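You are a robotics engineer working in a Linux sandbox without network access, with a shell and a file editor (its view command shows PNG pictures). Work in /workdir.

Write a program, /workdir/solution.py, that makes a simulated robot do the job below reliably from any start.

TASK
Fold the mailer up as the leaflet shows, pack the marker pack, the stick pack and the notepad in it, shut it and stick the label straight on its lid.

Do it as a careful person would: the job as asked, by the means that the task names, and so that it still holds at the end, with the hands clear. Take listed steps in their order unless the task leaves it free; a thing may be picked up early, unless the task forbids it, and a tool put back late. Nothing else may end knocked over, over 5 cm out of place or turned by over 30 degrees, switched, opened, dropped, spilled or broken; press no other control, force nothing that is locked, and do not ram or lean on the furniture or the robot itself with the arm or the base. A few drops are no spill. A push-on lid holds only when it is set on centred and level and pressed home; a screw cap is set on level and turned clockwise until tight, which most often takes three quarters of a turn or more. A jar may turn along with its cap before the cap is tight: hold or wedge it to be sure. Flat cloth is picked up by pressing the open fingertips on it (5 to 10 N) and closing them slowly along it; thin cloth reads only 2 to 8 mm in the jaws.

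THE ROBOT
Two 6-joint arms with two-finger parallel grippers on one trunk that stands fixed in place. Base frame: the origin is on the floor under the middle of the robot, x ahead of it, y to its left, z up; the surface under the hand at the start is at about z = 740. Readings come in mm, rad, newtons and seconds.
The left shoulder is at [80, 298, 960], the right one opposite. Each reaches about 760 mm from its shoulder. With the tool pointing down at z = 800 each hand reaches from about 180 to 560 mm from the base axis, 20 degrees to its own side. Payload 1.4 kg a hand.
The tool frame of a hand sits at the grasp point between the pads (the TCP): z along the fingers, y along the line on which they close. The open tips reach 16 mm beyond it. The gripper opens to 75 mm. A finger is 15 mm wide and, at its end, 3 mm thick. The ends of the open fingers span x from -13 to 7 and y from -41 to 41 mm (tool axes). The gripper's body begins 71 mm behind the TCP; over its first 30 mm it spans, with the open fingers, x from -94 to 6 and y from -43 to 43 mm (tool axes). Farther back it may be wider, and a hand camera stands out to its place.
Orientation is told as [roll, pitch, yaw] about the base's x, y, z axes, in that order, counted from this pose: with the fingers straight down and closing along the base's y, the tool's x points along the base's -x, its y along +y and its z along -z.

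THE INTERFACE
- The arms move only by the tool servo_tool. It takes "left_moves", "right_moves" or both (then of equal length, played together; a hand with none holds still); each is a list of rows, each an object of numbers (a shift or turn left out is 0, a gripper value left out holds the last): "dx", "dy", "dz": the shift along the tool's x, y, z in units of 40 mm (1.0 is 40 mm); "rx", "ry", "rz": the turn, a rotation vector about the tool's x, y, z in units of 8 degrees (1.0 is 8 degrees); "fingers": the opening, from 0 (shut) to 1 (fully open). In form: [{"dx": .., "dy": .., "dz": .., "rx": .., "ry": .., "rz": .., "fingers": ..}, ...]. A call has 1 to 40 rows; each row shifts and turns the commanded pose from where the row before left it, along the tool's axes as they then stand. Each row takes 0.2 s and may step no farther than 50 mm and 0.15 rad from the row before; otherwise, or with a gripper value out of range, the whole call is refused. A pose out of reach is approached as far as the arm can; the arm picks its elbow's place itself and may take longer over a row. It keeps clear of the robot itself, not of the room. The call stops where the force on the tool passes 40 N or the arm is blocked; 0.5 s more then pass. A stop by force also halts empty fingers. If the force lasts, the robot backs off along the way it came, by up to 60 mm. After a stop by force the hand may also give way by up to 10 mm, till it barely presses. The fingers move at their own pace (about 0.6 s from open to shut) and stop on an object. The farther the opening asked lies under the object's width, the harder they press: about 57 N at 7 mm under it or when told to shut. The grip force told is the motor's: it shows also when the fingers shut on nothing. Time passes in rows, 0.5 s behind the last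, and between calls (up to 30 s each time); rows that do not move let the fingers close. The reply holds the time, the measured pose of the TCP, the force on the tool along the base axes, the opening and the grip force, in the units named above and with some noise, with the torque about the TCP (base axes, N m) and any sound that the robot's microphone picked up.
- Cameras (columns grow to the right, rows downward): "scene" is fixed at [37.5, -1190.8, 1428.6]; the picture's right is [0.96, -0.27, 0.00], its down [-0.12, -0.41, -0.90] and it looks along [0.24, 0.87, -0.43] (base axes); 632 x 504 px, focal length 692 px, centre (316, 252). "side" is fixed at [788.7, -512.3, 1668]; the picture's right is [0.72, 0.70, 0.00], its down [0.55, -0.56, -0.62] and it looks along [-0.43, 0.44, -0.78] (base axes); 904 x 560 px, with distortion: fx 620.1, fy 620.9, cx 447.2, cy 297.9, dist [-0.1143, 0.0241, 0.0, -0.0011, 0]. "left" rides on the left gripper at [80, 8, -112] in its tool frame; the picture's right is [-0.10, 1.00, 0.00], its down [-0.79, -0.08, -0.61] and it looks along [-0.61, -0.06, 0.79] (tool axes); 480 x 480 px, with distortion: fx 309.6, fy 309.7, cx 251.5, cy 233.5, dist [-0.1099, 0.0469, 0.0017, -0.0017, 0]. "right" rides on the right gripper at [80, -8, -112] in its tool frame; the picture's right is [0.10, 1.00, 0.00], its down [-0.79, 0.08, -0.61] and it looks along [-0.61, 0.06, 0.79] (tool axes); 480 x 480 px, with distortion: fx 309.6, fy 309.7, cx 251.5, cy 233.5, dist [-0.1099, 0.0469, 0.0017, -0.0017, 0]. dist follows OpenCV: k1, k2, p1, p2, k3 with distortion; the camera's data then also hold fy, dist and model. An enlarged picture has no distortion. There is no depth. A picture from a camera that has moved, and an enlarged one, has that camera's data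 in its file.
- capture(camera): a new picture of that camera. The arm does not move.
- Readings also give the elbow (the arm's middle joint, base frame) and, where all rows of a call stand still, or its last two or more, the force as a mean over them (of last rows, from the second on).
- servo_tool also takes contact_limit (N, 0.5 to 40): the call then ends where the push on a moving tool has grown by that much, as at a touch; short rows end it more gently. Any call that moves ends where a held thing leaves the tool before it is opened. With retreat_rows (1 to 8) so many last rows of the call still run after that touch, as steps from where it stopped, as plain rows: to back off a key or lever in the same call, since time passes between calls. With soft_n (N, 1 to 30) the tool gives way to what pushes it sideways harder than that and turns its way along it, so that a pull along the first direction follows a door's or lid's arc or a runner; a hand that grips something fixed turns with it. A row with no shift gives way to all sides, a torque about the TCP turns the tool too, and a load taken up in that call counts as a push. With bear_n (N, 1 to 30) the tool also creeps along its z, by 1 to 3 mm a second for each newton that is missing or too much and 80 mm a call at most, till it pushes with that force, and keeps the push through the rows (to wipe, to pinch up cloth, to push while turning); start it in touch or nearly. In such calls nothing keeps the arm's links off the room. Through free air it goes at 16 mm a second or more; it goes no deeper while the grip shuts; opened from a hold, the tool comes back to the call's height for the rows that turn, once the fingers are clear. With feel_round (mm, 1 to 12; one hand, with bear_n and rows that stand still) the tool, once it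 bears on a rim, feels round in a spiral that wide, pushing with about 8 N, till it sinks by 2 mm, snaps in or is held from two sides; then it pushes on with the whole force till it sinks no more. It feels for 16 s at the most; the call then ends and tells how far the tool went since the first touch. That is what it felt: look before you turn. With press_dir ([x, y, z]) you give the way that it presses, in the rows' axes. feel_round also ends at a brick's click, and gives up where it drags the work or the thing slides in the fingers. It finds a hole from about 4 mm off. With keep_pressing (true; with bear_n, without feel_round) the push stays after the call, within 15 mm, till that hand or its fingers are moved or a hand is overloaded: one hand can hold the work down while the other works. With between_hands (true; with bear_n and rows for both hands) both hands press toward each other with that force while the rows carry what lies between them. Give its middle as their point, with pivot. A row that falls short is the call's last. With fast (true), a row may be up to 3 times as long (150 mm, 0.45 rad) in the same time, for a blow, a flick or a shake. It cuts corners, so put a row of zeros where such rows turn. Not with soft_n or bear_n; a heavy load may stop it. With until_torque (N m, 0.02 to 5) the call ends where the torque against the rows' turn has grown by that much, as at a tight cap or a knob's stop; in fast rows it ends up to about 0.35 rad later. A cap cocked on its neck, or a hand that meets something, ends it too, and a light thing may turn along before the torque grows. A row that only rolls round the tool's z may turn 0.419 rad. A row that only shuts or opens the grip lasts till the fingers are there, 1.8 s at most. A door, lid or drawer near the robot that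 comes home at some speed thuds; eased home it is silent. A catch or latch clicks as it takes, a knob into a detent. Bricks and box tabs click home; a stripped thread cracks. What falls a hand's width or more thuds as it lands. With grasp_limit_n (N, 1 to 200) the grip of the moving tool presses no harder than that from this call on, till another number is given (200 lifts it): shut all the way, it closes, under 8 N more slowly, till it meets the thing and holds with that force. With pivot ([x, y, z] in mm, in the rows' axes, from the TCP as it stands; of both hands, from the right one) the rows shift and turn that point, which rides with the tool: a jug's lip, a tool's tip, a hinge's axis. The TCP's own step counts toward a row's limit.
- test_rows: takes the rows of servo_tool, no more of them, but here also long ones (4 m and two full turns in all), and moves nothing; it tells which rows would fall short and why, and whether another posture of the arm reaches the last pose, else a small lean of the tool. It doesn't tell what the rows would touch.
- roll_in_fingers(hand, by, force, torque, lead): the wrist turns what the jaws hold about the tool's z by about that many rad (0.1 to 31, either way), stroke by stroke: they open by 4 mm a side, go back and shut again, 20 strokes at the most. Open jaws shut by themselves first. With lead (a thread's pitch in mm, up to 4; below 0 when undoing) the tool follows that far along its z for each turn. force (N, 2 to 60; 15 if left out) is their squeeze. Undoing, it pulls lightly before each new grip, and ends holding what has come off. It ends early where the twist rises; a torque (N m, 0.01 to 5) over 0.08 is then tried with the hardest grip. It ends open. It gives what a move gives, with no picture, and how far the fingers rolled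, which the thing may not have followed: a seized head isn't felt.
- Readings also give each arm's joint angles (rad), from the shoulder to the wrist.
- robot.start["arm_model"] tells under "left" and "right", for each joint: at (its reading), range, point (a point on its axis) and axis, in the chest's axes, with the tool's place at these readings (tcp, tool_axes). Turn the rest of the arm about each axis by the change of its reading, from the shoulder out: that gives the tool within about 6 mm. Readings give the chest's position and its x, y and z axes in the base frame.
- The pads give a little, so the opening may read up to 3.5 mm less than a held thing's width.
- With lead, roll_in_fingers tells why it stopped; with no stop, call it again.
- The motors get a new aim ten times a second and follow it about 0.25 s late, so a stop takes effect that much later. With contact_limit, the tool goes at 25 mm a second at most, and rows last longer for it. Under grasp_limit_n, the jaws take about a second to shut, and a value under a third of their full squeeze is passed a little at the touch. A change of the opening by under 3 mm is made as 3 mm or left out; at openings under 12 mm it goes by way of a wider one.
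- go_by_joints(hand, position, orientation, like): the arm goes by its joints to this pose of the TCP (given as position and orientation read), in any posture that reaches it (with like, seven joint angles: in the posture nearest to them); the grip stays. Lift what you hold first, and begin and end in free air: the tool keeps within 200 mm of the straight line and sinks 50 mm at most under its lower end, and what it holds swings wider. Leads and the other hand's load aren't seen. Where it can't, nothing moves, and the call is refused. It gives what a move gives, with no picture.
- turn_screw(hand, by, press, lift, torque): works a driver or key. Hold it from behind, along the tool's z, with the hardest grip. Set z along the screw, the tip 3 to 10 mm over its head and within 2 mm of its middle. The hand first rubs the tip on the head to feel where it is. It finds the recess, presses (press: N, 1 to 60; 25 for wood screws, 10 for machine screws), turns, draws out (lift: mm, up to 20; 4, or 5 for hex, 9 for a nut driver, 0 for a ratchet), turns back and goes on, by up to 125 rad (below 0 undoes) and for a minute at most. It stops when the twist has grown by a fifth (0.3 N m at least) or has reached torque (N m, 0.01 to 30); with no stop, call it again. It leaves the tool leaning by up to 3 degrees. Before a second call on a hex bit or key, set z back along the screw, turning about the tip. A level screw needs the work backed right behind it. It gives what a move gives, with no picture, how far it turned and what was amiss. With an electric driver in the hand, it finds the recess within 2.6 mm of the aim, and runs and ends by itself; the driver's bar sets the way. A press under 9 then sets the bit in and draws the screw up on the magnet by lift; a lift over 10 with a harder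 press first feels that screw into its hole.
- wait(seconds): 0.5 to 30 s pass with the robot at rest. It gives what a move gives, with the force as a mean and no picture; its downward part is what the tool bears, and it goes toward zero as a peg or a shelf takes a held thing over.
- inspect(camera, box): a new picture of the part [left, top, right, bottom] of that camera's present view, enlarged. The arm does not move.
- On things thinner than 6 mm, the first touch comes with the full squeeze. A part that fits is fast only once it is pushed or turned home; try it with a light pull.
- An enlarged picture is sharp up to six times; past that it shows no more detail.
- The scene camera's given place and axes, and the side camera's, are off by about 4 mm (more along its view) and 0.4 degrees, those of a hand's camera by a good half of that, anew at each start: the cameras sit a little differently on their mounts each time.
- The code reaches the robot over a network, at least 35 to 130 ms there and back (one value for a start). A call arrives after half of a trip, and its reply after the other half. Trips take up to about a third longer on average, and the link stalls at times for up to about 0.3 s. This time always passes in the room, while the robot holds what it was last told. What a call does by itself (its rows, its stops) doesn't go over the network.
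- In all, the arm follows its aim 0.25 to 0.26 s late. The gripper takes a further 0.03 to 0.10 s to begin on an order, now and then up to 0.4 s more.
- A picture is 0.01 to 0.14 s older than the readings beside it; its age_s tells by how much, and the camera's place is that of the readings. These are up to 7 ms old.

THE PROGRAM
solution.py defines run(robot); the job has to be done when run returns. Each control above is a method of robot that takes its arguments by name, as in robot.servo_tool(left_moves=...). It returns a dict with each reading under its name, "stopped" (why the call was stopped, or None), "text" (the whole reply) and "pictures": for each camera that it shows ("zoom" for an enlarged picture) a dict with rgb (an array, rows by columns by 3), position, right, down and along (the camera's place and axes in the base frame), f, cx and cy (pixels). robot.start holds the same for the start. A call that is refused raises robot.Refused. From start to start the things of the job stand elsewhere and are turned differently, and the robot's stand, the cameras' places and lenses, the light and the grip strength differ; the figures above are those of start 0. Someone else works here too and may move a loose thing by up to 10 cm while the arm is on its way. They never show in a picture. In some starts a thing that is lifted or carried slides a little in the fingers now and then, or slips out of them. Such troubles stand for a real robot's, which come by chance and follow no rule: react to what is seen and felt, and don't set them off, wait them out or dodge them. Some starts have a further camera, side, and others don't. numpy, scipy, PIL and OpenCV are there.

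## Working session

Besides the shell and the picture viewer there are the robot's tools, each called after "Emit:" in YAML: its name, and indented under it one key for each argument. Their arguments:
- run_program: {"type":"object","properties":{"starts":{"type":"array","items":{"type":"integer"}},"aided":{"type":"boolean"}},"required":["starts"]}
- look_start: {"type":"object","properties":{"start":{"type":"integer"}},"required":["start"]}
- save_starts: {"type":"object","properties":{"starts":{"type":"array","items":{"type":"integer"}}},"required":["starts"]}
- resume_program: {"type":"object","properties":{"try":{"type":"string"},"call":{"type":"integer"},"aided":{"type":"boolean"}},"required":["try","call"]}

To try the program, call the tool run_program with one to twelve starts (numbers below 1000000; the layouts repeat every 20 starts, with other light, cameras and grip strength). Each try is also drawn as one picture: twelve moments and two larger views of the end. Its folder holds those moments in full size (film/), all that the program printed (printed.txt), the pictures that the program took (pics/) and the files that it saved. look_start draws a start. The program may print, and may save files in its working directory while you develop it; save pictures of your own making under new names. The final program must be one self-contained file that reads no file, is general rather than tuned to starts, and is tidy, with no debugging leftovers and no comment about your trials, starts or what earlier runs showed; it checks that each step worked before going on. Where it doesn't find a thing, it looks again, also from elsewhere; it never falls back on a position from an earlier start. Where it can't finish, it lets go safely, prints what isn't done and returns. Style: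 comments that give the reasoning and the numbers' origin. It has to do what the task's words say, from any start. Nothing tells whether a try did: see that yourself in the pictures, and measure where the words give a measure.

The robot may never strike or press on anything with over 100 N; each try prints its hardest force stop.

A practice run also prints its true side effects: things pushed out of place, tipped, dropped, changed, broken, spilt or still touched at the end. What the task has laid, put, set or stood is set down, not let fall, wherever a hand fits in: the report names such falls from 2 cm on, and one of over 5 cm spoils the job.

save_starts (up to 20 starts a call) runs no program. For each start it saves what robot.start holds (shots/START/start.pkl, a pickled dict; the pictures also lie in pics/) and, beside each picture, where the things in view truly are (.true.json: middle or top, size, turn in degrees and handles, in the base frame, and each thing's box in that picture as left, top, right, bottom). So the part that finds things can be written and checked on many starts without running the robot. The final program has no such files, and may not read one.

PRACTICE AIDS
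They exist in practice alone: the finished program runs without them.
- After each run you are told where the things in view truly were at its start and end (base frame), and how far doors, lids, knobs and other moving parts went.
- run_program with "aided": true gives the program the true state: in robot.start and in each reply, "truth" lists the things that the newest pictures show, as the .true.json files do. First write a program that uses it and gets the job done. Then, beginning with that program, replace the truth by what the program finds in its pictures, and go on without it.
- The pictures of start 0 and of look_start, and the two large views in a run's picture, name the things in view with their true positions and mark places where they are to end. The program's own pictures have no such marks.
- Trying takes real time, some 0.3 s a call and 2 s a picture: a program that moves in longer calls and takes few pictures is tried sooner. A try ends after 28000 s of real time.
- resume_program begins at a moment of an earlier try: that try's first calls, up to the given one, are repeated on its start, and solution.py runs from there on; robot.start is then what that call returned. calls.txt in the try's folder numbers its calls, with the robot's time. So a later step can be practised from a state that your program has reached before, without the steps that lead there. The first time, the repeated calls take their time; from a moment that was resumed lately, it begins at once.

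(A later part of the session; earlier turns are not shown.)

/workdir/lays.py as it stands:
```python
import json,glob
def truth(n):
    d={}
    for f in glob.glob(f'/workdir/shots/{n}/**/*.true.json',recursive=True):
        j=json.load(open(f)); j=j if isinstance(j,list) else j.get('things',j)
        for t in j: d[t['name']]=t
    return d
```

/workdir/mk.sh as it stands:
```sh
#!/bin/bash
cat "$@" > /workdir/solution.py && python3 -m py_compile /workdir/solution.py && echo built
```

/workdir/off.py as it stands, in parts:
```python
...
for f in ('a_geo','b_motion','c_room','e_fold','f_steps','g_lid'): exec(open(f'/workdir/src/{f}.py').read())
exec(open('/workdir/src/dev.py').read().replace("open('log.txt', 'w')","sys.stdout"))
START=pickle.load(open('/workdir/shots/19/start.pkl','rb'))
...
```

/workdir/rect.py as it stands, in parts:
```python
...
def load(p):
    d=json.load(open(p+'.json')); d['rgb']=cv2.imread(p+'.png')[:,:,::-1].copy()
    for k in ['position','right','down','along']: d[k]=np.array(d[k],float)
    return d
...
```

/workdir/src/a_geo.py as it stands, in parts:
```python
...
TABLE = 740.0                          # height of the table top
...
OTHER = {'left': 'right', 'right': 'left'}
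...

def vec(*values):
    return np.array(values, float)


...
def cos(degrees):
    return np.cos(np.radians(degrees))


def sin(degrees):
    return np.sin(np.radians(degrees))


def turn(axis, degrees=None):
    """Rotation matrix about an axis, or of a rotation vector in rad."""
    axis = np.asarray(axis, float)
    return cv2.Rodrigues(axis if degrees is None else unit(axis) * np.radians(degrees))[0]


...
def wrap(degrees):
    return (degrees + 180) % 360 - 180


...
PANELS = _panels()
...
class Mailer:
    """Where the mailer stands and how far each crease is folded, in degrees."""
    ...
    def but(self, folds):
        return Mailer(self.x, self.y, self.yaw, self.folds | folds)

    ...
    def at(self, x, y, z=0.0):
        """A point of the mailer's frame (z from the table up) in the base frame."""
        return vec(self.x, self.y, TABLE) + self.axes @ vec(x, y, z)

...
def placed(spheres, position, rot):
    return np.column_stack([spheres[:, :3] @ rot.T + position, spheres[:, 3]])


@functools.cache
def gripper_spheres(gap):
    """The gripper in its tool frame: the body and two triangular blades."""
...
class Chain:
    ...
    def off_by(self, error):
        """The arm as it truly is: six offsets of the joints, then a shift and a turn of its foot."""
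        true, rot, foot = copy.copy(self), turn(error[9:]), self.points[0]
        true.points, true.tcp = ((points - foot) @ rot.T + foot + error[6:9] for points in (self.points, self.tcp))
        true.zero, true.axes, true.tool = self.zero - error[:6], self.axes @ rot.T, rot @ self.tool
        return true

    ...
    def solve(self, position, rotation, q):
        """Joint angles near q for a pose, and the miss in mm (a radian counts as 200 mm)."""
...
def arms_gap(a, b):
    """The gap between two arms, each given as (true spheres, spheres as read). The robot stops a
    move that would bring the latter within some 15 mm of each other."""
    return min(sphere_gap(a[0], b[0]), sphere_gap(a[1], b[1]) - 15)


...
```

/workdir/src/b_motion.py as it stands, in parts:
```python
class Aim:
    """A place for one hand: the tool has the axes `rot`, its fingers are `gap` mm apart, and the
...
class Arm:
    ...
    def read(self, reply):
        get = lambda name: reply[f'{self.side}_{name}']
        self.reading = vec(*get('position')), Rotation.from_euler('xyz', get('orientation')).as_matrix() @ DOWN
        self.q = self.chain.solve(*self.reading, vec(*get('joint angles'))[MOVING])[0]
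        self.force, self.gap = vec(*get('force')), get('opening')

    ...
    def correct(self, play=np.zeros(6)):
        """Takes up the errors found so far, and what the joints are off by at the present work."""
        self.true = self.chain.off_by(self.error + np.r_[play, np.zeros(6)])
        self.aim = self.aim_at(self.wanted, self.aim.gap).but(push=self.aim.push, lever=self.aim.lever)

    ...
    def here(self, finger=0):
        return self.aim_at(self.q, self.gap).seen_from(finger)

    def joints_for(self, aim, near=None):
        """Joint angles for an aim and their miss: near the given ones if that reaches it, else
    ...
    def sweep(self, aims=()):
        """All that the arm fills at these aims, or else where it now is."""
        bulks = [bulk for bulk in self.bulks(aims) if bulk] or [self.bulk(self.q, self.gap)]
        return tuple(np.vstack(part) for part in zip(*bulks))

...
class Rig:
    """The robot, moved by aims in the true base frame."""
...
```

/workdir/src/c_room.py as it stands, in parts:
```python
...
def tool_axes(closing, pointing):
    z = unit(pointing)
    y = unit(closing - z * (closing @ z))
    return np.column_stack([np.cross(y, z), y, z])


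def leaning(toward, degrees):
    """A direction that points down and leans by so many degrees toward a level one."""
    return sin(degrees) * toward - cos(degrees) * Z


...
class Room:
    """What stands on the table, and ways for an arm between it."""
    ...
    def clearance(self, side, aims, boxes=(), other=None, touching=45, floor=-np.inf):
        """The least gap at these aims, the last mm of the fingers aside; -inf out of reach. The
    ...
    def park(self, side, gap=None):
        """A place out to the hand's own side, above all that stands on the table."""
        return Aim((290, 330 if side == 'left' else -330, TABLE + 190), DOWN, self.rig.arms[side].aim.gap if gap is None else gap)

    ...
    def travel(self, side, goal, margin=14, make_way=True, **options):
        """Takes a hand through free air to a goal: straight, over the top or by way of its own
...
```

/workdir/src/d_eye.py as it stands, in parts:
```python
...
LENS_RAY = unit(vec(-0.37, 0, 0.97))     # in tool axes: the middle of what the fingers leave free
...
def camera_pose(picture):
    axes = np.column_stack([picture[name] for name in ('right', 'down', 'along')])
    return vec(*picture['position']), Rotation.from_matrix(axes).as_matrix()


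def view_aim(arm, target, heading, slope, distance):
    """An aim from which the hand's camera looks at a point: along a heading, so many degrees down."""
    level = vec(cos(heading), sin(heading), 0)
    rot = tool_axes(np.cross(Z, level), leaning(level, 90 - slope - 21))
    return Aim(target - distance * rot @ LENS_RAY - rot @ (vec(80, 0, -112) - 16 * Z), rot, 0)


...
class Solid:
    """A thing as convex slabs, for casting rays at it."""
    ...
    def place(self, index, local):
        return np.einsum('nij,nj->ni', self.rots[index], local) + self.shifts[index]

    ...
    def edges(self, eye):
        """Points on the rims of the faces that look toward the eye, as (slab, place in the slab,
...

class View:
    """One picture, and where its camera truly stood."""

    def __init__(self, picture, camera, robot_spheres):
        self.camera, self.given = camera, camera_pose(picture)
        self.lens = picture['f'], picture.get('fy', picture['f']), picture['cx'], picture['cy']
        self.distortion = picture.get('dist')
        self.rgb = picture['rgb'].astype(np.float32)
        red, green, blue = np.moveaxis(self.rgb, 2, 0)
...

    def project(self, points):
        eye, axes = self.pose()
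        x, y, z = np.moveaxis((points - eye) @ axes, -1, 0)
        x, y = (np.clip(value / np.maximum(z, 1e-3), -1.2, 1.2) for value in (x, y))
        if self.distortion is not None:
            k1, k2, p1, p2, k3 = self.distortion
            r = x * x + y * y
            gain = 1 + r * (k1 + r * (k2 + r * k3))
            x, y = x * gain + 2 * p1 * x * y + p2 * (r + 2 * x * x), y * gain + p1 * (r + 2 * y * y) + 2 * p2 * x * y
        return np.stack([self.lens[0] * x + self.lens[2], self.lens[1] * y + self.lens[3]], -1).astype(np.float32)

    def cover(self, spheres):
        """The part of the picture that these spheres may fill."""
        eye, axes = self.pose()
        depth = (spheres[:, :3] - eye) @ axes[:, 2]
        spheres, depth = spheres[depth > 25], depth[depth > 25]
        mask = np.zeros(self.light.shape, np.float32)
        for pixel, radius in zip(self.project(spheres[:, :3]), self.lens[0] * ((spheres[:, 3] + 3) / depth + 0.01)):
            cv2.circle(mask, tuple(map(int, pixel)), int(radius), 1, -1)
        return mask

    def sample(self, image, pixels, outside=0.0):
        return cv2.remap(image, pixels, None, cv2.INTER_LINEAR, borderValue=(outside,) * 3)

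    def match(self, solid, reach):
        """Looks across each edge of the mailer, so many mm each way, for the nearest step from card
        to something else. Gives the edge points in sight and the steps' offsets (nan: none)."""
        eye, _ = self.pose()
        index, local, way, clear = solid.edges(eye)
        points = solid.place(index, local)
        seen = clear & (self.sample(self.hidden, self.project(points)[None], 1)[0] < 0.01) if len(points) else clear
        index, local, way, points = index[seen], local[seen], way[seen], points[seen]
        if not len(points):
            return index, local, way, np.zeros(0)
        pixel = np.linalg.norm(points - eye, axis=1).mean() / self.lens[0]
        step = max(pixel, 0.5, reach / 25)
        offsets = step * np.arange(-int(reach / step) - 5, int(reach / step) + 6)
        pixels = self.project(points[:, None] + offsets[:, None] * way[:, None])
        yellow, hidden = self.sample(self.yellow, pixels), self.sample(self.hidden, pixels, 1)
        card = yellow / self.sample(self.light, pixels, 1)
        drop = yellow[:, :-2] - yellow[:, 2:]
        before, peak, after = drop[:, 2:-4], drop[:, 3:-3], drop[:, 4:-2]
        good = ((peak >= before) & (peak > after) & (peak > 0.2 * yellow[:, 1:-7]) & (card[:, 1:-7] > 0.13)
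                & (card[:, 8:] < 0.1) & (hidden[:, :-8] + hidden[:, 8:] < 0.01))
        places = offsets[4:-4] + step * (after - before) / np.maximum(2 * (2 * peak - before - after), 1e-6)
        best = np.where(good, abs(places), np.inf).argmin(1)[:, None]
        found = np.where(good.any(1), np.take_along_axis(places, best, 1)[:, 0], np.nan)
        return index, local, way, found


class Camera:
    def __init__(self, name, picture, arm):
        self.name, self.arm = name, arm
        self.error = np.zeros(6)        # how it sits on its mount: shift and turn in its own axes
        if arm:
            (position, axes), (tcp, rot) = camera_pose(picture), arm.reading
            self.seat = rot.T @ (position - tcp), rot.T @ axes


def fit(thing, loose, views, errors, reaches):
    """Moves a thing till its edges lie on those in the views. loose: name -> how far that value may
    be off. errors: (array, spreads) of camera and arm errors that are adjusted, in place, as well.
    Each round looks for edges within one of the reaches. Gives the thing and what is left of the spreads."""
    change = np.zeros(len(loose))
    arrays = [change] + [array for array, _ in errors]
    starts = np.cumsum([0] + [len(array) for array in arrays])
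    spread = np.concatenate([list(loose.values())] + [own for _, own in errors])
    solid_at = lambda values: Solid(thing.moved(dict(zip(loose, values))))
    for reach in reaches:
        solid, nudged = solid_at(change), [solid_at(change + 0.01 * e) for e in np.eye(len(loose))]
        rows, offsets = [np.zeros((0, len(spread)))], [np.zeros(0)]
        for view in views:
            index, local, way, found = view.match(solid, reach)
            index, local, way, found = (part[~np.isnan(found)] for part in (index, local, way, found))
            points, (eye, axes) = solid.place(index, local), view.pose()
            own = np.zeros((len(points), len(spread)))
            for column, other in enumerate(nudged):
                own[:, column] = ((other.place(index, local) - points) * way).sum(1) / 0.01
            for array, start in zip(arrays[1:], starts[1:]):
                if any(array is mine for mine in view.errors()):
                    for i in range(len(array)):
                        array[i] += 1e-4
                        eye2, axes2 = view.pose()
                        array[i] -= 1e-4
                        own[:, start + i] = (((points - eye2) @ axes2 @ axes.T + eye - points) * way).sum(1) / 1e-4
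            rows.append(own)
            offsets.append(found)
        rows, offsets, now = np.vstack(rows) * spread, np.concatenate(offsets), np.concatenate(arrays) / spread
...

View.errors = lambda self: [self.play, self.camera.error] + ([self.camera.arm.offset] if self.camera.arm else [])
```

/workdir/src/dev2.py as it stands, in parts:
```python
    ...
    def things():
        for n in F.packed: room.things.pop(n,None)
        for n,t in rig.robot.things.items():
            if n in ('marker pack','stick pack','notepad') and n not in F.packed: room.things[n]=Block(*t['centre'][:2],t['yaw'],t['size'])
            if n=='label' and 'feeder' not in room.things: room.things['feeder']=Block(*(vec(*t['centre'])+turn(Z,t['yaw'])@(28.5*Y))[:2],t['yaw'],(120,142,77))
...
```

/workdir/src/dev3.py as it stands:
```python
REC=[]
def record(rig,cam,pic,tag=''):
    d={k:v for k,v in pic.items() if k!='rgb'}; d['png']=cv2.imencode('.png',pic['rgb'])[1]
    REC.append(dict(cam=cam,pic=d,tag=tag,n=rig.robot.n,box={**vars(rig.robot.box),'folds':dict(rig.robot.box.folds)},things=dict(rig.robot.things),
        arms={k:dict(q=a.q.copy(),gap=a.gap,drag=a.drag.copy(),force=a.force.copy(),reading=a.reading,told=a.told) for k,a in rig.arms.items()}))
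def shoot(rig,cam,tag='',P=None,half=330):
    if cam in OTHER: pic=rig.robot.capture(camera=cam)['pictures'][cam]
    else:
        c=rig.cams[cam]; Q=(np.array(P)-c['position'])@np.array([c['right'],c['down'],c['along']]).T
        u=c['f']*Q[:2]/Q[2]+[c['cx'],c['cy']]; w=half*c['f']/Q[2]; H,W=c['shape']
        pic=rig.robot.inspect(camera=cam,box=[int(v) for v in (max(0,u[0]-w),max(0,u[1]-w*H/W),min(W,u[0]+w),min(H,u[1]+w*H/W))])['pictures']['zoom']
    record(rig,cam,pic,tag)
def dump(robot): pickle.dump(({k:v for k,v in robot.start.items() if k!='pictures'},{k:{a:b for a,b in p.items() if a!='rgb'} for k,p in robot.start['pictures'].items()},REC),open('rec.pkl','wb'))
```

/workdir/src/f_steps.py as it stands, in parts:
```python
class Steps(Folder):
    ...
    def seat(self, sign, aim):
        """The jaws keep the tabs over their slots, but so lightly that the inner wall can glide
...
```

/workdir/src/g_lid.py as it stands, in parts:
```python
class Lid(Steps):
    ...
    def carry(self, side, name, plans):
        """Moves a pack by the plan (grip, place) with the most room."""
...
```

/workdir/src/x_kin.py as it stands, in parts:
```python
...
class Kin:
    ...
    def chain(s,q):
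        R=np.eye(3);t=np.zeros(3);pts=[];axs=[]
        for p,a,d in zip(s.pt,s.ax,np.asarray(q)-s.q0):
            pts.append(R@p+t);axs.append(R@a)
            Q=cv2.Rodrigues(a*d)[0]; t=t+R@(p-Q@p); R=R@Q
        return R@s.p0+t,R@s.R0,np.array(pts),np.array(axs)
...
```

```bash
cd /workdir; python3 - <<'EOF'
p='src/d_eye.py'; s=open(p).read()
a=s.index('def view_aim'); b=s.index('@functools.cache\ndef rim')
s=s[:a]+'''def view_aim(target, heading, slope, distance, roll=0.0, gap=0.0):
    """An aim from which a hand's camera looks at a point: along a heading, so many degrees down."""
    level = vec(cos(heading), sin(heading), 0)
    rot = tool_axes(np.cross(Z, level), leaning(level, 90 - slope - 21)) @ turn(LENS_RAY, roll)
    return Aim(target - distance * rot @ LENS_RAY - rot @ (vec(80, 0, -112) - 16 * Z), rot, gap)


'''+s[b:]
a=s.index('class View:'); b=s.index('    def project(self')
s=s[:a]+'''class Camera:
    def __init__(self, picture, arm):
        self.first, self.arm, self.seat = picture, arm, camera_pose(picture)
        self.error = np.zeros(6)        # how it sits on its mount: shift and turn in its own axes
        if arm:
            (position, axes), (tcp, rot) = self.seat, arm.reading
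            self.seat = rot.T @ (position - tcp), rot.T @ axes


class View:
    """One picture, and where its camera truly stood: for a hand's camera, at the joint angles q."""

    def __init__(self, camera, picture, q, spheres):
        self.camera, self.rgb, self.q = camera, picture['rgb'], q
        self.lens = picture['f'], picture.get('fy', picture['f']), picture['cx'], picture['cy']
        self.distortion = picture.get('dist')
        self.play = np.zeros(6)         # how far the joints were off for this picture alone
        self.errors = [camera.error] + ([self.play, camera.arm.error] if camera.arm else [])
        self.hidden = self.cover(spheres)

    def pose(self):
        camera, (position, axes) = self.camera, self.camera.seat
        if camera.arm:
            tcp, rot = camera.arm.chain.off_by(camera.arm.error).pose(self.q + self.play)
            position, axes = tcp + rot @ position, rot @ axes
        return position + axes @ camera.error[:3], axes @ turn(camera.error[3:])

'''+s[b:]
s=s.replace("mask = np.zeros(self.light.shape, np.float32)","mask = np.zeros(self.rgb.shape[:2], np.uint8)")
s=s.replace('''    def sample(self, image, pixels, outside=0.0):
        return cv2.remap(image, pixels, None, cv2.INTER_LINEAR, borderValue=(outside,) * 3)
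''','''    def colours(self, points):
        """Red, green and blue at a 2-D array of points, and whether nothing of the robot is before them."""
        pixels = self.project(points)
        rgb = cv2.remap(self.rgb.astype(np.float32), pixels, None, cv2.INTER_LINEAR, borderMode=cv2.BORDER_REPLICATE)
        return np.moveaxis(rgb, 2, 0), cv2.remap(self.hidden, pixels, None, cv2.INTER_NEAREST, borderValue=1) == 0
''')
a=s.index('    def match(self'); b=s.index('def fit(')
s=s[:a]+'''    def match(self, solid, reach):
        """Looks across each edge of the mailer, so many mm each way, for the nearest step from card
        to something else. Gives the edge points in sight and the steps' offsets (nan: none)."""
        eye, _ = self.pose()
        index, local, way, clear = solid.edges(eye)
        points = solid.place(index, local)
        seen = clear & self.colours(points[None])[1][0] if len(points) else clear
        index, local, way, points = index[seen], local[seen], way[seen], points[seen]
        if not len(points):
            return index, local, way, np.zeros(0)
        pixel = np.linalg.norm(points - eye, axis=1).mean() / self.lens[0]
        step = max(pixel, 0.5, reach / 25)
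        offsets = step * np.arange(-int(reach / step) - 5, int(reach / step) + 6)
        (red, green, blue), free = self.colours(points[:, None] + offsets[:, None] * way[:, None])
        yellow = np.minimum(red, green) - blue
        card, drop = yellow / (red + green + blue + 30), yellow[:, :-2] - yellow[:, 2:]
        before, peak, after = drop[:, 2:-4], drop[:, 3:-3], drop[:, 4:-2]
        good = ((peak >= before) & (peak > after) & (peak > 0.2 * yellow[:, 1:-7]) & (card[:, 1:-7] > 0.13)
                & (card[:, 8:] < 0.1) & free[:, :-8] & free[:, 8:])
        places = offsets[4:-4] + step * (after - before) / np.maximum(2 * (2 * peak - before - after), 1e-6)
        best = np.where(good, abs(places), np.inf).argmin(1)[:, None]
        found = np.where(good.any(1), np.take_along_axis(places, best, 1)[:, 0], np.nan)
        return index, local, way, found


'''+s[b:]
s=s.replace("view.errors()","view.errors")
s=s[:s.index("\n\nView.errors = ")]
open(p,'w').write(s)
EOF
cat > src/d_find.py <<'EOF'


# ------------------------------------------------------------ finding things

# How far things may be off. Joints, foot and cameras are as the robot's description gives them and
# as pictures of the blank bear out; PLAY is what changes from one posture to the next.
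ARM_SPREAD = np.r_[np.radians([0.5, 0.7, 0.5, 3, 2, 2.5]), 12, 8, 5, np.radians([0.6, 0.6, 0.6])]
PLAY = np.radians([0.12, 0.12, 0.1, 0.25, 0.25, 0.25])
HAND_CAMERA_SPREAD = np.r_[2, 2, 2.5, np.radians([0.15, 0.15, 0.15])]
FIXED_CAMERA_SPREAD = np.r_[3, 3, 5, np.radians([0.3, 0.3, 0.3])]


def is_card(red, green, blue):
    return (np.minimum(red, green) - blue) / (red + green + blue + 30) > 0.115


def evidence(views, points, test):
    """For a grid of points: 1 where the views show them to pass a test of colour, -1 where they
    fail it, 0 where none shows them."""
    total, count = 0, 0
    for view in views:
        rgb, free = view.colours(points)
        total, count = total + free * (2.0 * test(*rgb) - 1), count + free
    return (total / np.maximum(count, 1)).astype(np.float32)


def stamp(outlines, yaw, cell, half):
    """Convex outlines, turned and filled on a square grid that has its middle at their origin."""
    image = np.zeros((2 * half + 1, 2 * half + 1), np.uint8)
    for outline in outlines:
        corners = np.array(outline) @ turn(Z, yaw)[:2, :2].T / cell + half
        cv2.fillConvexPoly(image, np.int32(16 * corners[:, ::-1]), 1, shift=4)
    return image


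def search(scores, cell, outlines, ring, yaws):
    """Where and how turned a shape best covers the high scores, with low ones in a ring around it:
    (agreement from -1 to 1, cell, yaw)."""
    half, best = int((np.linalg.norm(np.vstack(outlines), axis=1).max() + ring) / cell) + 1, (-np.inf,)
    for yaw in yaws:
        inside = stamp(outlines, yaw, cell, half)
        around = (ndimage.distance_transform_edt(1 - inside) * cell <= ring) & (inside == 0)
        pattern = np.float32(inside / inside.sum() - around / around.sum()) / 2
        agreement = cv2.filter2D(scores, -1, pattern, borderType=cv2.BORDER_CONSTANT)
        if agreement.max() > best[0]:
            best = agreement.max(), np.unravel_index(agreement.argmax(), scores.shape), yaw
    return best


class Eyes:
    def __init__(self, rig, room):
        self.rig, self.room = rig, room
        self.cameras = {name: Camera(picture, rig.arms.get(name)) for name, picture in rig.robot.start['pictures'].items()}
        self.fixed = [name for name in self.cameras if name not in OTHER]

    def view(self, name, picture, q=None):
        """Of its own arm a hand's camera shows only the jaws and what they carry."""
        spheres = []
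        for side, arm in self.rig.arms.items():
            jaws = np.vstack([arm.load, gripper_spheres(round(arm.gap))])
            spheres.append(placed(jaws, *arm.true.pose(q)) if side == name else arm.true.spheres(arm.q, arm.gap, arm.load))
        return View(self.cameras[name], picture, q, np.vstack(spheres))

    def take(self, name, target=None, radius=0):
        """A new picture; that of a fixed camera is enlarged to show so many mm around a target."""
        camera, robot = self.cameras[name], self.rig.robot
        if camera.arm:
            picture = robot.capture(camera=name)['pictures'][name]
            position, axes = camera_pose(picture)
            rot = axes @ camera.seat[1].T
            return self.view(name, picture, camera.arm.chain.solve(position - rot @ camera.seat[0], rot, camera.arm.q)[0])
        if target is not None:
            size = vec(*camera.first['rgb'].shape[1::-1])
            half = radius * camera.first['f'] / np.linalg.norm(target - camera.seat[0]) * size / size[0]
            middle = self.view(name, camera.first).project(target)
            box = np.r_[np.maximum(middle - half, 0), np.minimum(middle + half, size)].astype(int)
            if (box[2:] - box[:2]).min() > 40:
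                return self.view(name, robot.inspect(camera=name, box=box.tolist())['pictures']['zoom'])
        return self.view(name, robot.capture(camera=name)['pictures'][name])

    def take_from(self, side, aim):
        self.room.travel(side, aim.but(gap=self.rig.arms[side].aim.gap), margin=25)
        return self.take(side)

    def find_blank(self):
        """Looks over the table with all cameras, from above and then farther to the sides."""
        views = []
        for y, heading in ((60, -15), (330, 10)):
            for side, sign in (('left', 1), ('right', -1)):
                self.room.travel(side, view_aim(vec(430, sign * y, TABLE), sign * heading, 62, 520))
            views += [self.take(name) for name in self.cameras]
            agreement, cell, yaw = search(evidence(views, MAP, is_card), CELL, [panel[3] for panel in PANELS.values()],
                                          40, range(0, 360, 4))
            if agreement > 0.5:
                return Mailer(*MAP[cell][:2], wrap(yaw))
        raise Unfinished('the mailer is not in sight')

    def lock(self, view, box):
        """Moves a view, whose camera may be some degrees off, onto the blank; tells if that worked."""
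        error = (view.play, np.radians([1, 1, 1, 3, 3, 3])) if view.camera.arm else (view.camera.error, 3 * FIXED_CAMERA_SPREAD)
        fit(box, {}, [view], [error], (40, 30, 20, 12, 8, 5, 4))
        hits = abs(view.match(Solid(box), 4)[3]) < 2
        return hits.sum() > max(60, 0.6 * len(hits))

    def calibration_aims(self, side, count):
        """Aims that show most of the blank, in postures that lie far apart."""
        arm, box, chance, found = self.rig.arms[side], self.room.box, np.random.default_rng(0), []
        outline = np.vstack([[box.at(*corner) for corner in panel[3]] for panel in PANELS.values()])
        for _ in range(500):
            aim = view_aim(box.at(*chance.uniform((-80, 0), (80, 130))), *chance.uniform((-130, 35, 290, -35), (130, 88, 430, 35)))
            if len(found) < 60 and aim.at[0] < 480 and self.room.clearance(side, [aim], [box], touching=0) > 50:
                q = arm.joints_for(aim)[0]
                if self.view(side, self.cameras[side].first, q).colours(outline[None])[1].mean() > 0.6:
                    found.append((q, aim))
        chosen = found[:1]
        while len(chosen) < min(count, len(found)):
            chosen.append(max(found, key=lambda own: min(np.linalg.norm(own[0] - q) for q, _ in chosen)))
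        return [aim for _, aim in sorted(chosen, key=lambda own: own[0][5])]

    def calibrate(self):
        """The flat blank is a known shape on a known plane: pictures of it from many postures tell
        how far the arms and the cameras are off. Tells whether the pictures agree."""
        room, views = self.room, []
        for side in OTHER:
            room.travel(side, room.park(side))
        views += [self.take(name, room.box.at(0, 80), 380) for name in self.fixed]
        for side in OTHER:
            views += [self.take_from(side, aim) for aim in self.calibration_aims(side, 11)]
            room.travel(side, room.park(side))
        views = [view for view in views if self.lock(view, room.box)]
        moving = [view for view in views if view.camera.arm]
        errors = [(arm.error, ARM_SPREAD) for arm in self.rig.arms.values()] + [(view.play, PLAY) for view in moving]
        errors += [(camera.error, HAND_CAMERA_SPREAD if camera.arm else FIXED_CAMERA_SPREAD) for camera in self.cameras.values()]
        room.box, _ = fit(room.box, dict(x=30, y=30, yaw=5), views, errors, (12, 8, 5, 3, 3))
        for arm in self.rig.arms.values():
            arm.correct()
        self.views = views
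        return len(moving) > 11 and np.sqrt(np.mean([(view.play / PLAY) ** 2 for view in moving])) < 2

    def raster(self):
        """Steep views of the whole table: at a slant its top and the packs' turn white with glare."""
        views = []
        for side, sign in (('left', 1), ('right', -1)):
            for x, y, heading, slope, distance in ((320, 500, 25, 78, 430), (560, 520, 15, 62, 500), (560, 260, 0, 62, 500),
                                                   (320, 240, 0, 78, 430), (560, 40, -20, 62, 500)):
                views.append(self.take_from(side, view_aim(vec(x, sign * y, TABLE), sign * heading, slope, distance)))
            self.room.travel(side, self.room.park(side))
        return views
EOF
python3 - <<'EOF'
p='/workdir/src/a_geo.py'; s=open(p).read()
s=s.replace('''def vec(*values):''','''class Unfinished(Exception):
    """The job cannot go on; the text tells why."""


def vec(*values):''')
open(p,'w').write(s)
EOF
cat > src/dev.py <<'EOF'
import pickle, os, sys, time, io, traceback
np.set_printoptions(precision=1, suppress=True, linewidth=200)
LOG = open('log.txt', 'w') if not globals().get('OFFLINE') else sys.stdout
def log(*a): print(*a, file=LOG); LOG.flush()
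def I(v): return '(' + ','.join(str(int(round(x))) for x in v) + ')'
TRUE = {'front wall': 'front', 'back wall': 'back', 'lid': 'lid', 'tuck flap': 'flap'}
for w, m in (('left', '-'), ('right', '+')):
    TRUE.update({f'{w} front ear': 'front ear' + m, f'{w} back ear': 'back ear' + m, f'{w} outer wall': 'outer' + m,
                 f'{w} wall top': 'top' + m, f'{w} inner wall': 'inner' + m, f'{w} lid wing': 'wing' + m})
class Spy:
    """wraps the robot: counts calls, follows the truth"""
    def __init__(s, robot):
        s.robot = robot; s.n = 0; s.start = robot.start; s.box = Mailer(0, 0, 0); s.Refused = robot.Refused; s.tilt = 0; s.things = {}
        s.note(robot.start)
    def note(s, r):
        for t in r.get('truth') or []:
            n = t['name']; s.things[n] = t
            if n == 'mailer': s.box.x, s.box.y, s.box.yaw, s.tilt = *t['centre'][:2], t['yaw'], t['tilt']
            elif 'now' in t: s.box.folds[TRUE.get(n[7:], n[7:])] = t['now']
    def state(s, b=None):
        b = b or s.box
        return f"[{b.x:.0f},{b.y:.0f},{b.yaw:.0f}{' t%d' % s.tilt if s.tilt and b is s.box else ''}] " + ' '.join(f"{k.replace(' ear', 'E')}={v:.0f}" for k, v in b.folds.items() if abs(v) > 1)
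    def __getattr__(s, name):
        if name.startswith('__'): raise AttributeError(name)
        def call(**kw):
            r = getattr(s.robot, name)(**kw); s.n += 1; s.note(r); return r
        return call
class DevRig(Rig):
    verbose = False; prev = {}
    def changes(s):
        b = s.robot.box; now = {'at': (round(b.x), round(b.y), round(b.yaw), s.robot.tilt), **{k: round(v) for k, v in b.folds.items()}}
        out = ' '.join(f"{k.replace(' ear', 'E')}={v}".replace(', ', ',') for k, v in now.items() if s.prev.get(k, 0) != v); s.prev = now
        return out
    def move(s, paths, *a_, **kw):
        last = {side: ([path] if isinstance(path, Aim) else path)[-1] for side, path in paths.items()}
        miss = max(s.arms[side].joints_for(a)[1] for side, a in last.items())
        ok = super().move(paths, *a_, **kw); b = s.room.box or s.robot.box; r = s.reply
        if s.verbose or not ok or miss > 1 or 'leant' in r['text']:
            g = arms_gap(*[a.sweep() for a in s.arms.values()]); here = {side: s.arms[side].here(a.finger).at for side, a in last.items()}
            txt = ' '.join(f"{side[0]}{I(b.local(here[side]))} e{I((here[side] - a.at) @ b.axes)} F{I(s.arms[side].force @ b.axes)} o{s.arms[side].gap:.0f}" for side, a in last.items())
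            log(f"  #{s.robot.n} {sys._getframe(1).f_code.co_name if sys._getframe(1).f_code.co_name != 'go' else sys._getframe(2).f_code.co_name}", txt, f'HANDS{g:.0f}' if g < 0 else '', f'IK{miss:.0f}' if miss > 1 else '', s.words()[:90], '>', s.changes())
        return ok
    def take(s, r):
        if r.get('stopped'): log('  STOP:', str(r['stopped'])[:150])
        return super().take(r)
    def touch(s, side, aim, **kw):
        v, s.verbose = s.verbose, False; out = super().touch(side, aim, **kw); s.verbose = v
        log(f'  #{s.robot.n} touch', side, None if out is None else round(out.at[2] - TABLE, 1))
        return out
    def words(s): return ' | '.join(l[:110] for l in s.reply['text'].split('\n') if not l.startswith(('left_', 'right_', 'chest', 'clock', 'left joints', 'right joints', 'stops so far', 'stopped')))
REC = []
class DevEyes(Eyes):
    tag = ''
    def take(s, name, *a, **k):
        v = super().take(name, *a, **k); spy = s.rig.robot
        v.name, v.tag, v.n, v.truth, v.things, v.tilt = name, s.tag, spy.n, spy.box.but({}), dict(spy.things), spy.tilt; REC.append(v)
        return v
class Png:
    def __init__(s, a): s.data = cv2.imencode('.png', a)[1].tobytes()
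class Saver(pickle.Pickler):
    def persistent_id(s, o):
        if isinstance(o, type) and globals().get(o.__name__) is o: return o.__name__
        if o is s.robot or o is getattr(s.robot, 'Refused', s): return '@robot' if o is s.robot else '@refused'
    def reducer_override(s, o):
        if isinstance(o, np.ndarray) and o.dtype == np.uint8 and o.size > 1e5: return Decode, (Png(o).data,)
        return NotImplemented
class Decode:
    def __new__(cls, data): return cv2.imdecode(np.frombuffer(data, np.uint8), -1)
class Loader(pickle.Unpickler):
    def persistent_load(s, n): return s.robot if n == '@robot' else getattr(s.robot, 'Refused', None) if n == '@refused' else globals()[n]
def store(name, obj, robot):
    with open(name + '.pkl', 'wb') as f: p = Saver(f); p.robot = robot; p.dump(obj)
def fetch(path, robot=None):
    u = Loader(open('/workdir/runs/' + path + '.pkl', 'rb')); u.robot = robot; return u.load()
EOF
cat > exp.py <<'EOF'
def run(robot):
    rig=DevRig(Spy(robot)); room=rig.room=Room(rig); eyes=DevEyes(rig,room); spy=rig.robot
    try:
        t=time.process_time(); eyes.tag='over'
        room.box=eyes.find_blank(); log('found',spy.state(room.box),'true',spy.state(),time.process_time()-t)
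        eyes.tag='cal'; ok=eyes.calibrate()
        log('cal',ok,len(eyes.views),spy.state(room.box),'play',np.sqrt(np.mean([(v.play/PLAY)**2 for v in eyes.views if v.camera.arm],0)),time.process_time()-t)
        for a in rig.arms.values(): log(np.degrees(a.error[:6]),a.error[6:9],np.degrees(a.error[9:]))
        eyes.tag='raster'; eyes.raster(); log('end',spy.n,time.process_time()-t)
    except Exception: log(traceback.format_exc())
    store('rec',(eyes,REC),robot)
EOF
cat > mkx.sh <<'EOF'
#!/bin/bash
cd /workdir; ./mk.sh src/[a-c]_*.py src/d_eye.py src/d_find.py $(ls src/[e-j]_*.py) src/dev.py ${1:-exp.py}
EOF
mv src/x_* src/dev2.py src/dev3.py old/; ./mkx.sh
cat > vis.py <<'EOF'
import glob,types
OFFLINE=True
for f in sorted(glob.glob('/workdir/src/[a-c]_*.py'))+['/workdir/src/d_eye.py','/workdir/src/d_find.py']+sorted(glob.glob('/workdir/src/[e-j]_*.py'))+['/workdir/src/dev.py']: exec(compile(open(f).read(),f,'exec'))
def bgr(v,size=480):
    im=v.rgb[:,:,::-1].copy(); im[v.hidden>0,0]=np.minimum(255,im[v.hidden>0,0].astype(int)+60)
    k=size/im.shape[1]; return cv2.resize(im,None,fx=k,fy=k,interpolation=cv2.INTER_AREA if k<1 else cv2.INTER_CUBIC),k
def dots(im,k,pix,col,r=14):
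    for p in pix: cv2.circle(im,tuple(int(x*16) for x in (p+.5)*k-.5),r,col,-1,cv2.LINE_AA,4)
def draw(v,thing=None,reach=3,size=480,text=''):
    im,k=bgr(v,size)
    if thing is not None:
        s=Solid(thing); i,l,w,f=v.match(s,reach)[:4]; pix=v.project(s.place(i,l))
        dots(im,k,pix[np.isnan(f)],(0,0,255)); dots(im,k,pix[abs(f)<1.5],(255,255,255)); dots(im,k,pix[abs(f)>=1.5],(255,0,255))
    out=np.zeros((size,size,3),np.uint8); out[:min(size,im.shape[0])]=im[:size]; cv2.putText(out,text,(3,14),0,.5,(0,255,255),1); return out
def sheet(ims,cols,name='v/a.png'):
    ims=ims+[ims[0]*0]*(-len(ims)%cols); cv2.imwrite('/workdir/'+name,np.vstack([np.hstack(ims[i:i+cols]) for i in range(0,len(ims),cols)]))
def runs(n): return sorted([d.split('/')[-1] for d in glob.glob(f'/workdir/runs/{n:03d}_*')],key=lambda d:int(d.split('start')[1]))
EOF
cat > t1.py <<'EOF'
from vis import *
from lays import truth
for n in (0,4,13,9):
    start=pickle.load(open(f'shots/{n}/start.pkl','rb')); rig=Rig(types.SimpleNamespace(start=start)); room=Room(rig); eyes=Eyes(rig,room)
    t=time.time(); views=[eyes.view(k,p,rig.arms[k].q if k in OTHER else None) for k,p in start['pictures'].items()]
    a,c,y=search(evidence(views,MAP,is_card),CELL,[p[3] for p in PANELS.values()],40,range(0,360,4)); m=truth(n)['mailer']
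    print(n,a,MAP[c],wrap(y),m['centre'],m['yaw'],time.time()-t)
    room.box=Mailer(*MAP[c][:2],y)
    for side in OTHER:
        t=time.time(); A=eyes.calibration_aims(side,11); print(len(A),np.degrees(np.std([rig.arms[side].joints_for(a)[0] for a in A],0)),time.time()-t)
for side,sign in (('left',1),('right',-1)):
    print([round(room.clearance(side,[view_aim(vec(x,sign*y,TABLE),sign*h,s,d)],touching=0),0) for x,y,h,s,d in ((430,60,-15,62,520),(430,330,10,62,520),(320, 500, 25, 78, 430), (560, 520, 15, 62, 500), (560, 260, 0, 62, 500),(320, 240, 0, 78, 430), (560, 40, -20, 62, 500))])
EOF
python3 t1.py
```

```text
built
0 0.8355884 [355.  60. 740.] -176 [355.0, 52.0, 741.0] -175.0 0.35425233840942383
11 [20.5 16.2 20.3 16.7 18.5 68.5] 2.362852096557617
11 [20.  18.2 22.9 13.3 19.6 78.3] 1.3420372009277344
4 0.8916064 [415. 205. 740.] -140 [413.0, 218.0, 741.0] -141.0 0.34335780143737793
11 [22.7 22.1 26.6 18.6 18.8 63.6] 1.3873717784881592
11 [12.4 16.7 25.9 18.6 15.9 53.2] 2.636319875717163
13 0.8039405 [ 495. -190.  740.] 0 [494.0, -181.0, 741.0] -3.0 0.34624338150024414
11 [16.5 15.  24.1 16.6 20.2 59.2] 2.086467742919922
11 [18.7 16.7 25.7 22.3 17.  68. ] 0.9921705722808838
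9 0.8980986 [450. -35. 740.] 124 [457.0, -36.0, 741.0] 125.0 0.3440062999725342
11 [15.8 18.6 28.2 17.1 16.6 69.8] 3.6542258262634277
11 [23.8 18.7 23.9 15.3 18.4 79.1] 1.2296850681304932
[-inf, -inf, -inf, -inf, -inf, -inf, -inf]
[-inf, -inf, -inf, -inf, -inf, -inf, -inf]
```

```bash
cd /workdir; cat > t1.py <<'EOF'
from vis import *
start=pickle.load(open(f'shots/0/start.pkl','rb')); rig=Rig(types.SimpleNamespace(start=start)); room=Room(rig); eyes=Eyes(rig,room)
print(np.degrees(rig.arms['left'].chain.limits).T)
for tx,ty,h in ((430,60,-25),(430,330,0),(320,500,25),(560,520,15),(560,260,0),(320,240,-10),(600,40,-25)):
    out=[]
    for s in (40,48,55,62,70,78,86):
        ok=[d for d in range(300,760,20) if room.clearance('left',[view_aim(vec(tx,ty,TABLE),h,s,d)],touching=0)>20]
        out.append(f'{s}:{ok[0]}-{ok[-1]}' if ok else f'{s}:-')
    print(tx,ty,h,' '.join(out))
EOF
python3 t1.py
```

```text
[[-148.  -88.    2.  -88.    2. -118.]
 [ 173.  118.  175.   88.  178.  118.]]
430 60 -25 40:300-580 48:300-560 55:300-520 62:300-440 70:300-340 78:- 86:-
430 330 0 40:300-520 48:300-520 55:300-500 62:300-460 70:300-400 78:300-300 86:-
320 500 25 40:360-480 48:300-500 55:300-480 62:300-460 70:300-400 78:300-340 86:-
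560 520 15 40:300-640 48:300-580 55:300-480 62:- 70:- 78:- 86:-
560 260 0 40:300-620 48:300-580 55:300-500 62:300-400 70:- 78:- 86:-
320 240 -10 40:- 48:320-460 55:300-440 62:300-440 70:300-400 78:300-380 86:300-320
600 40 -25 40:300-680 48:300-580 55:380-380 62:- 70:- 78:- 86:-
```

```bash
cd /workdir; python3 - <<'EOF'
p='src/d_find.py'; s=open(p).read()
s=s.replace('''    def find_blank(self):
        """Looks over the table with all cameras, from above and then farther to the sides."""
        views = []
        for y, heading in ((60, -15), (330, 10)):
            for side, sign in (('left', 1), ('right', -1)):
                self.room.travel(side, view_aim(vec(430, sign * y, TABLE), sign * heading, 62, 520))
''','''    def aloft(self, side, x, y, heading, slope):
        """The aim from which a hand sees a place on its side of the table from as far as it can."""
        sign = 1 if side == 'left' else -1
        aims = [[view_aim(vec(x, sign * y, TABLE), sign * heading, slope, distance)] for distance in range(540, 280, -20)]
        return self.room.best(side, aims, [self.room.box], enough=25, touching=0)[0][0]

    def find_blank(self):
        """Looks over the table with all cameras, in the middle and then farther to the sides."""
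        views = []
        for y, heading in ((60, -25), (330, 0)):
            for side in OTHER:
                self.room.travel(side, self.aloft(side, 430, y, heading, 52))
''')
a=s.index("        for side, sign in (('left', 1), ('right', -1)):\n            for x, y, heading, slope, distance"); b=s.index("            self.room.travel(side, self.room.park(side))\n        return views")
s=s[:a]+'''        for side in OTHER:
            for place in ((320, 500, 25, 66), (560, 520, 15, 54), (560, 260, 0, 56), (320, 240, -10, 68), (600, 40, -25, 50)):
                views.append(self.take_from(side, self.aloft(side, *place)))
'''+s[b:]
open(p,'w').write(s)
EOF
./mkx.sh
```

```text
built
```

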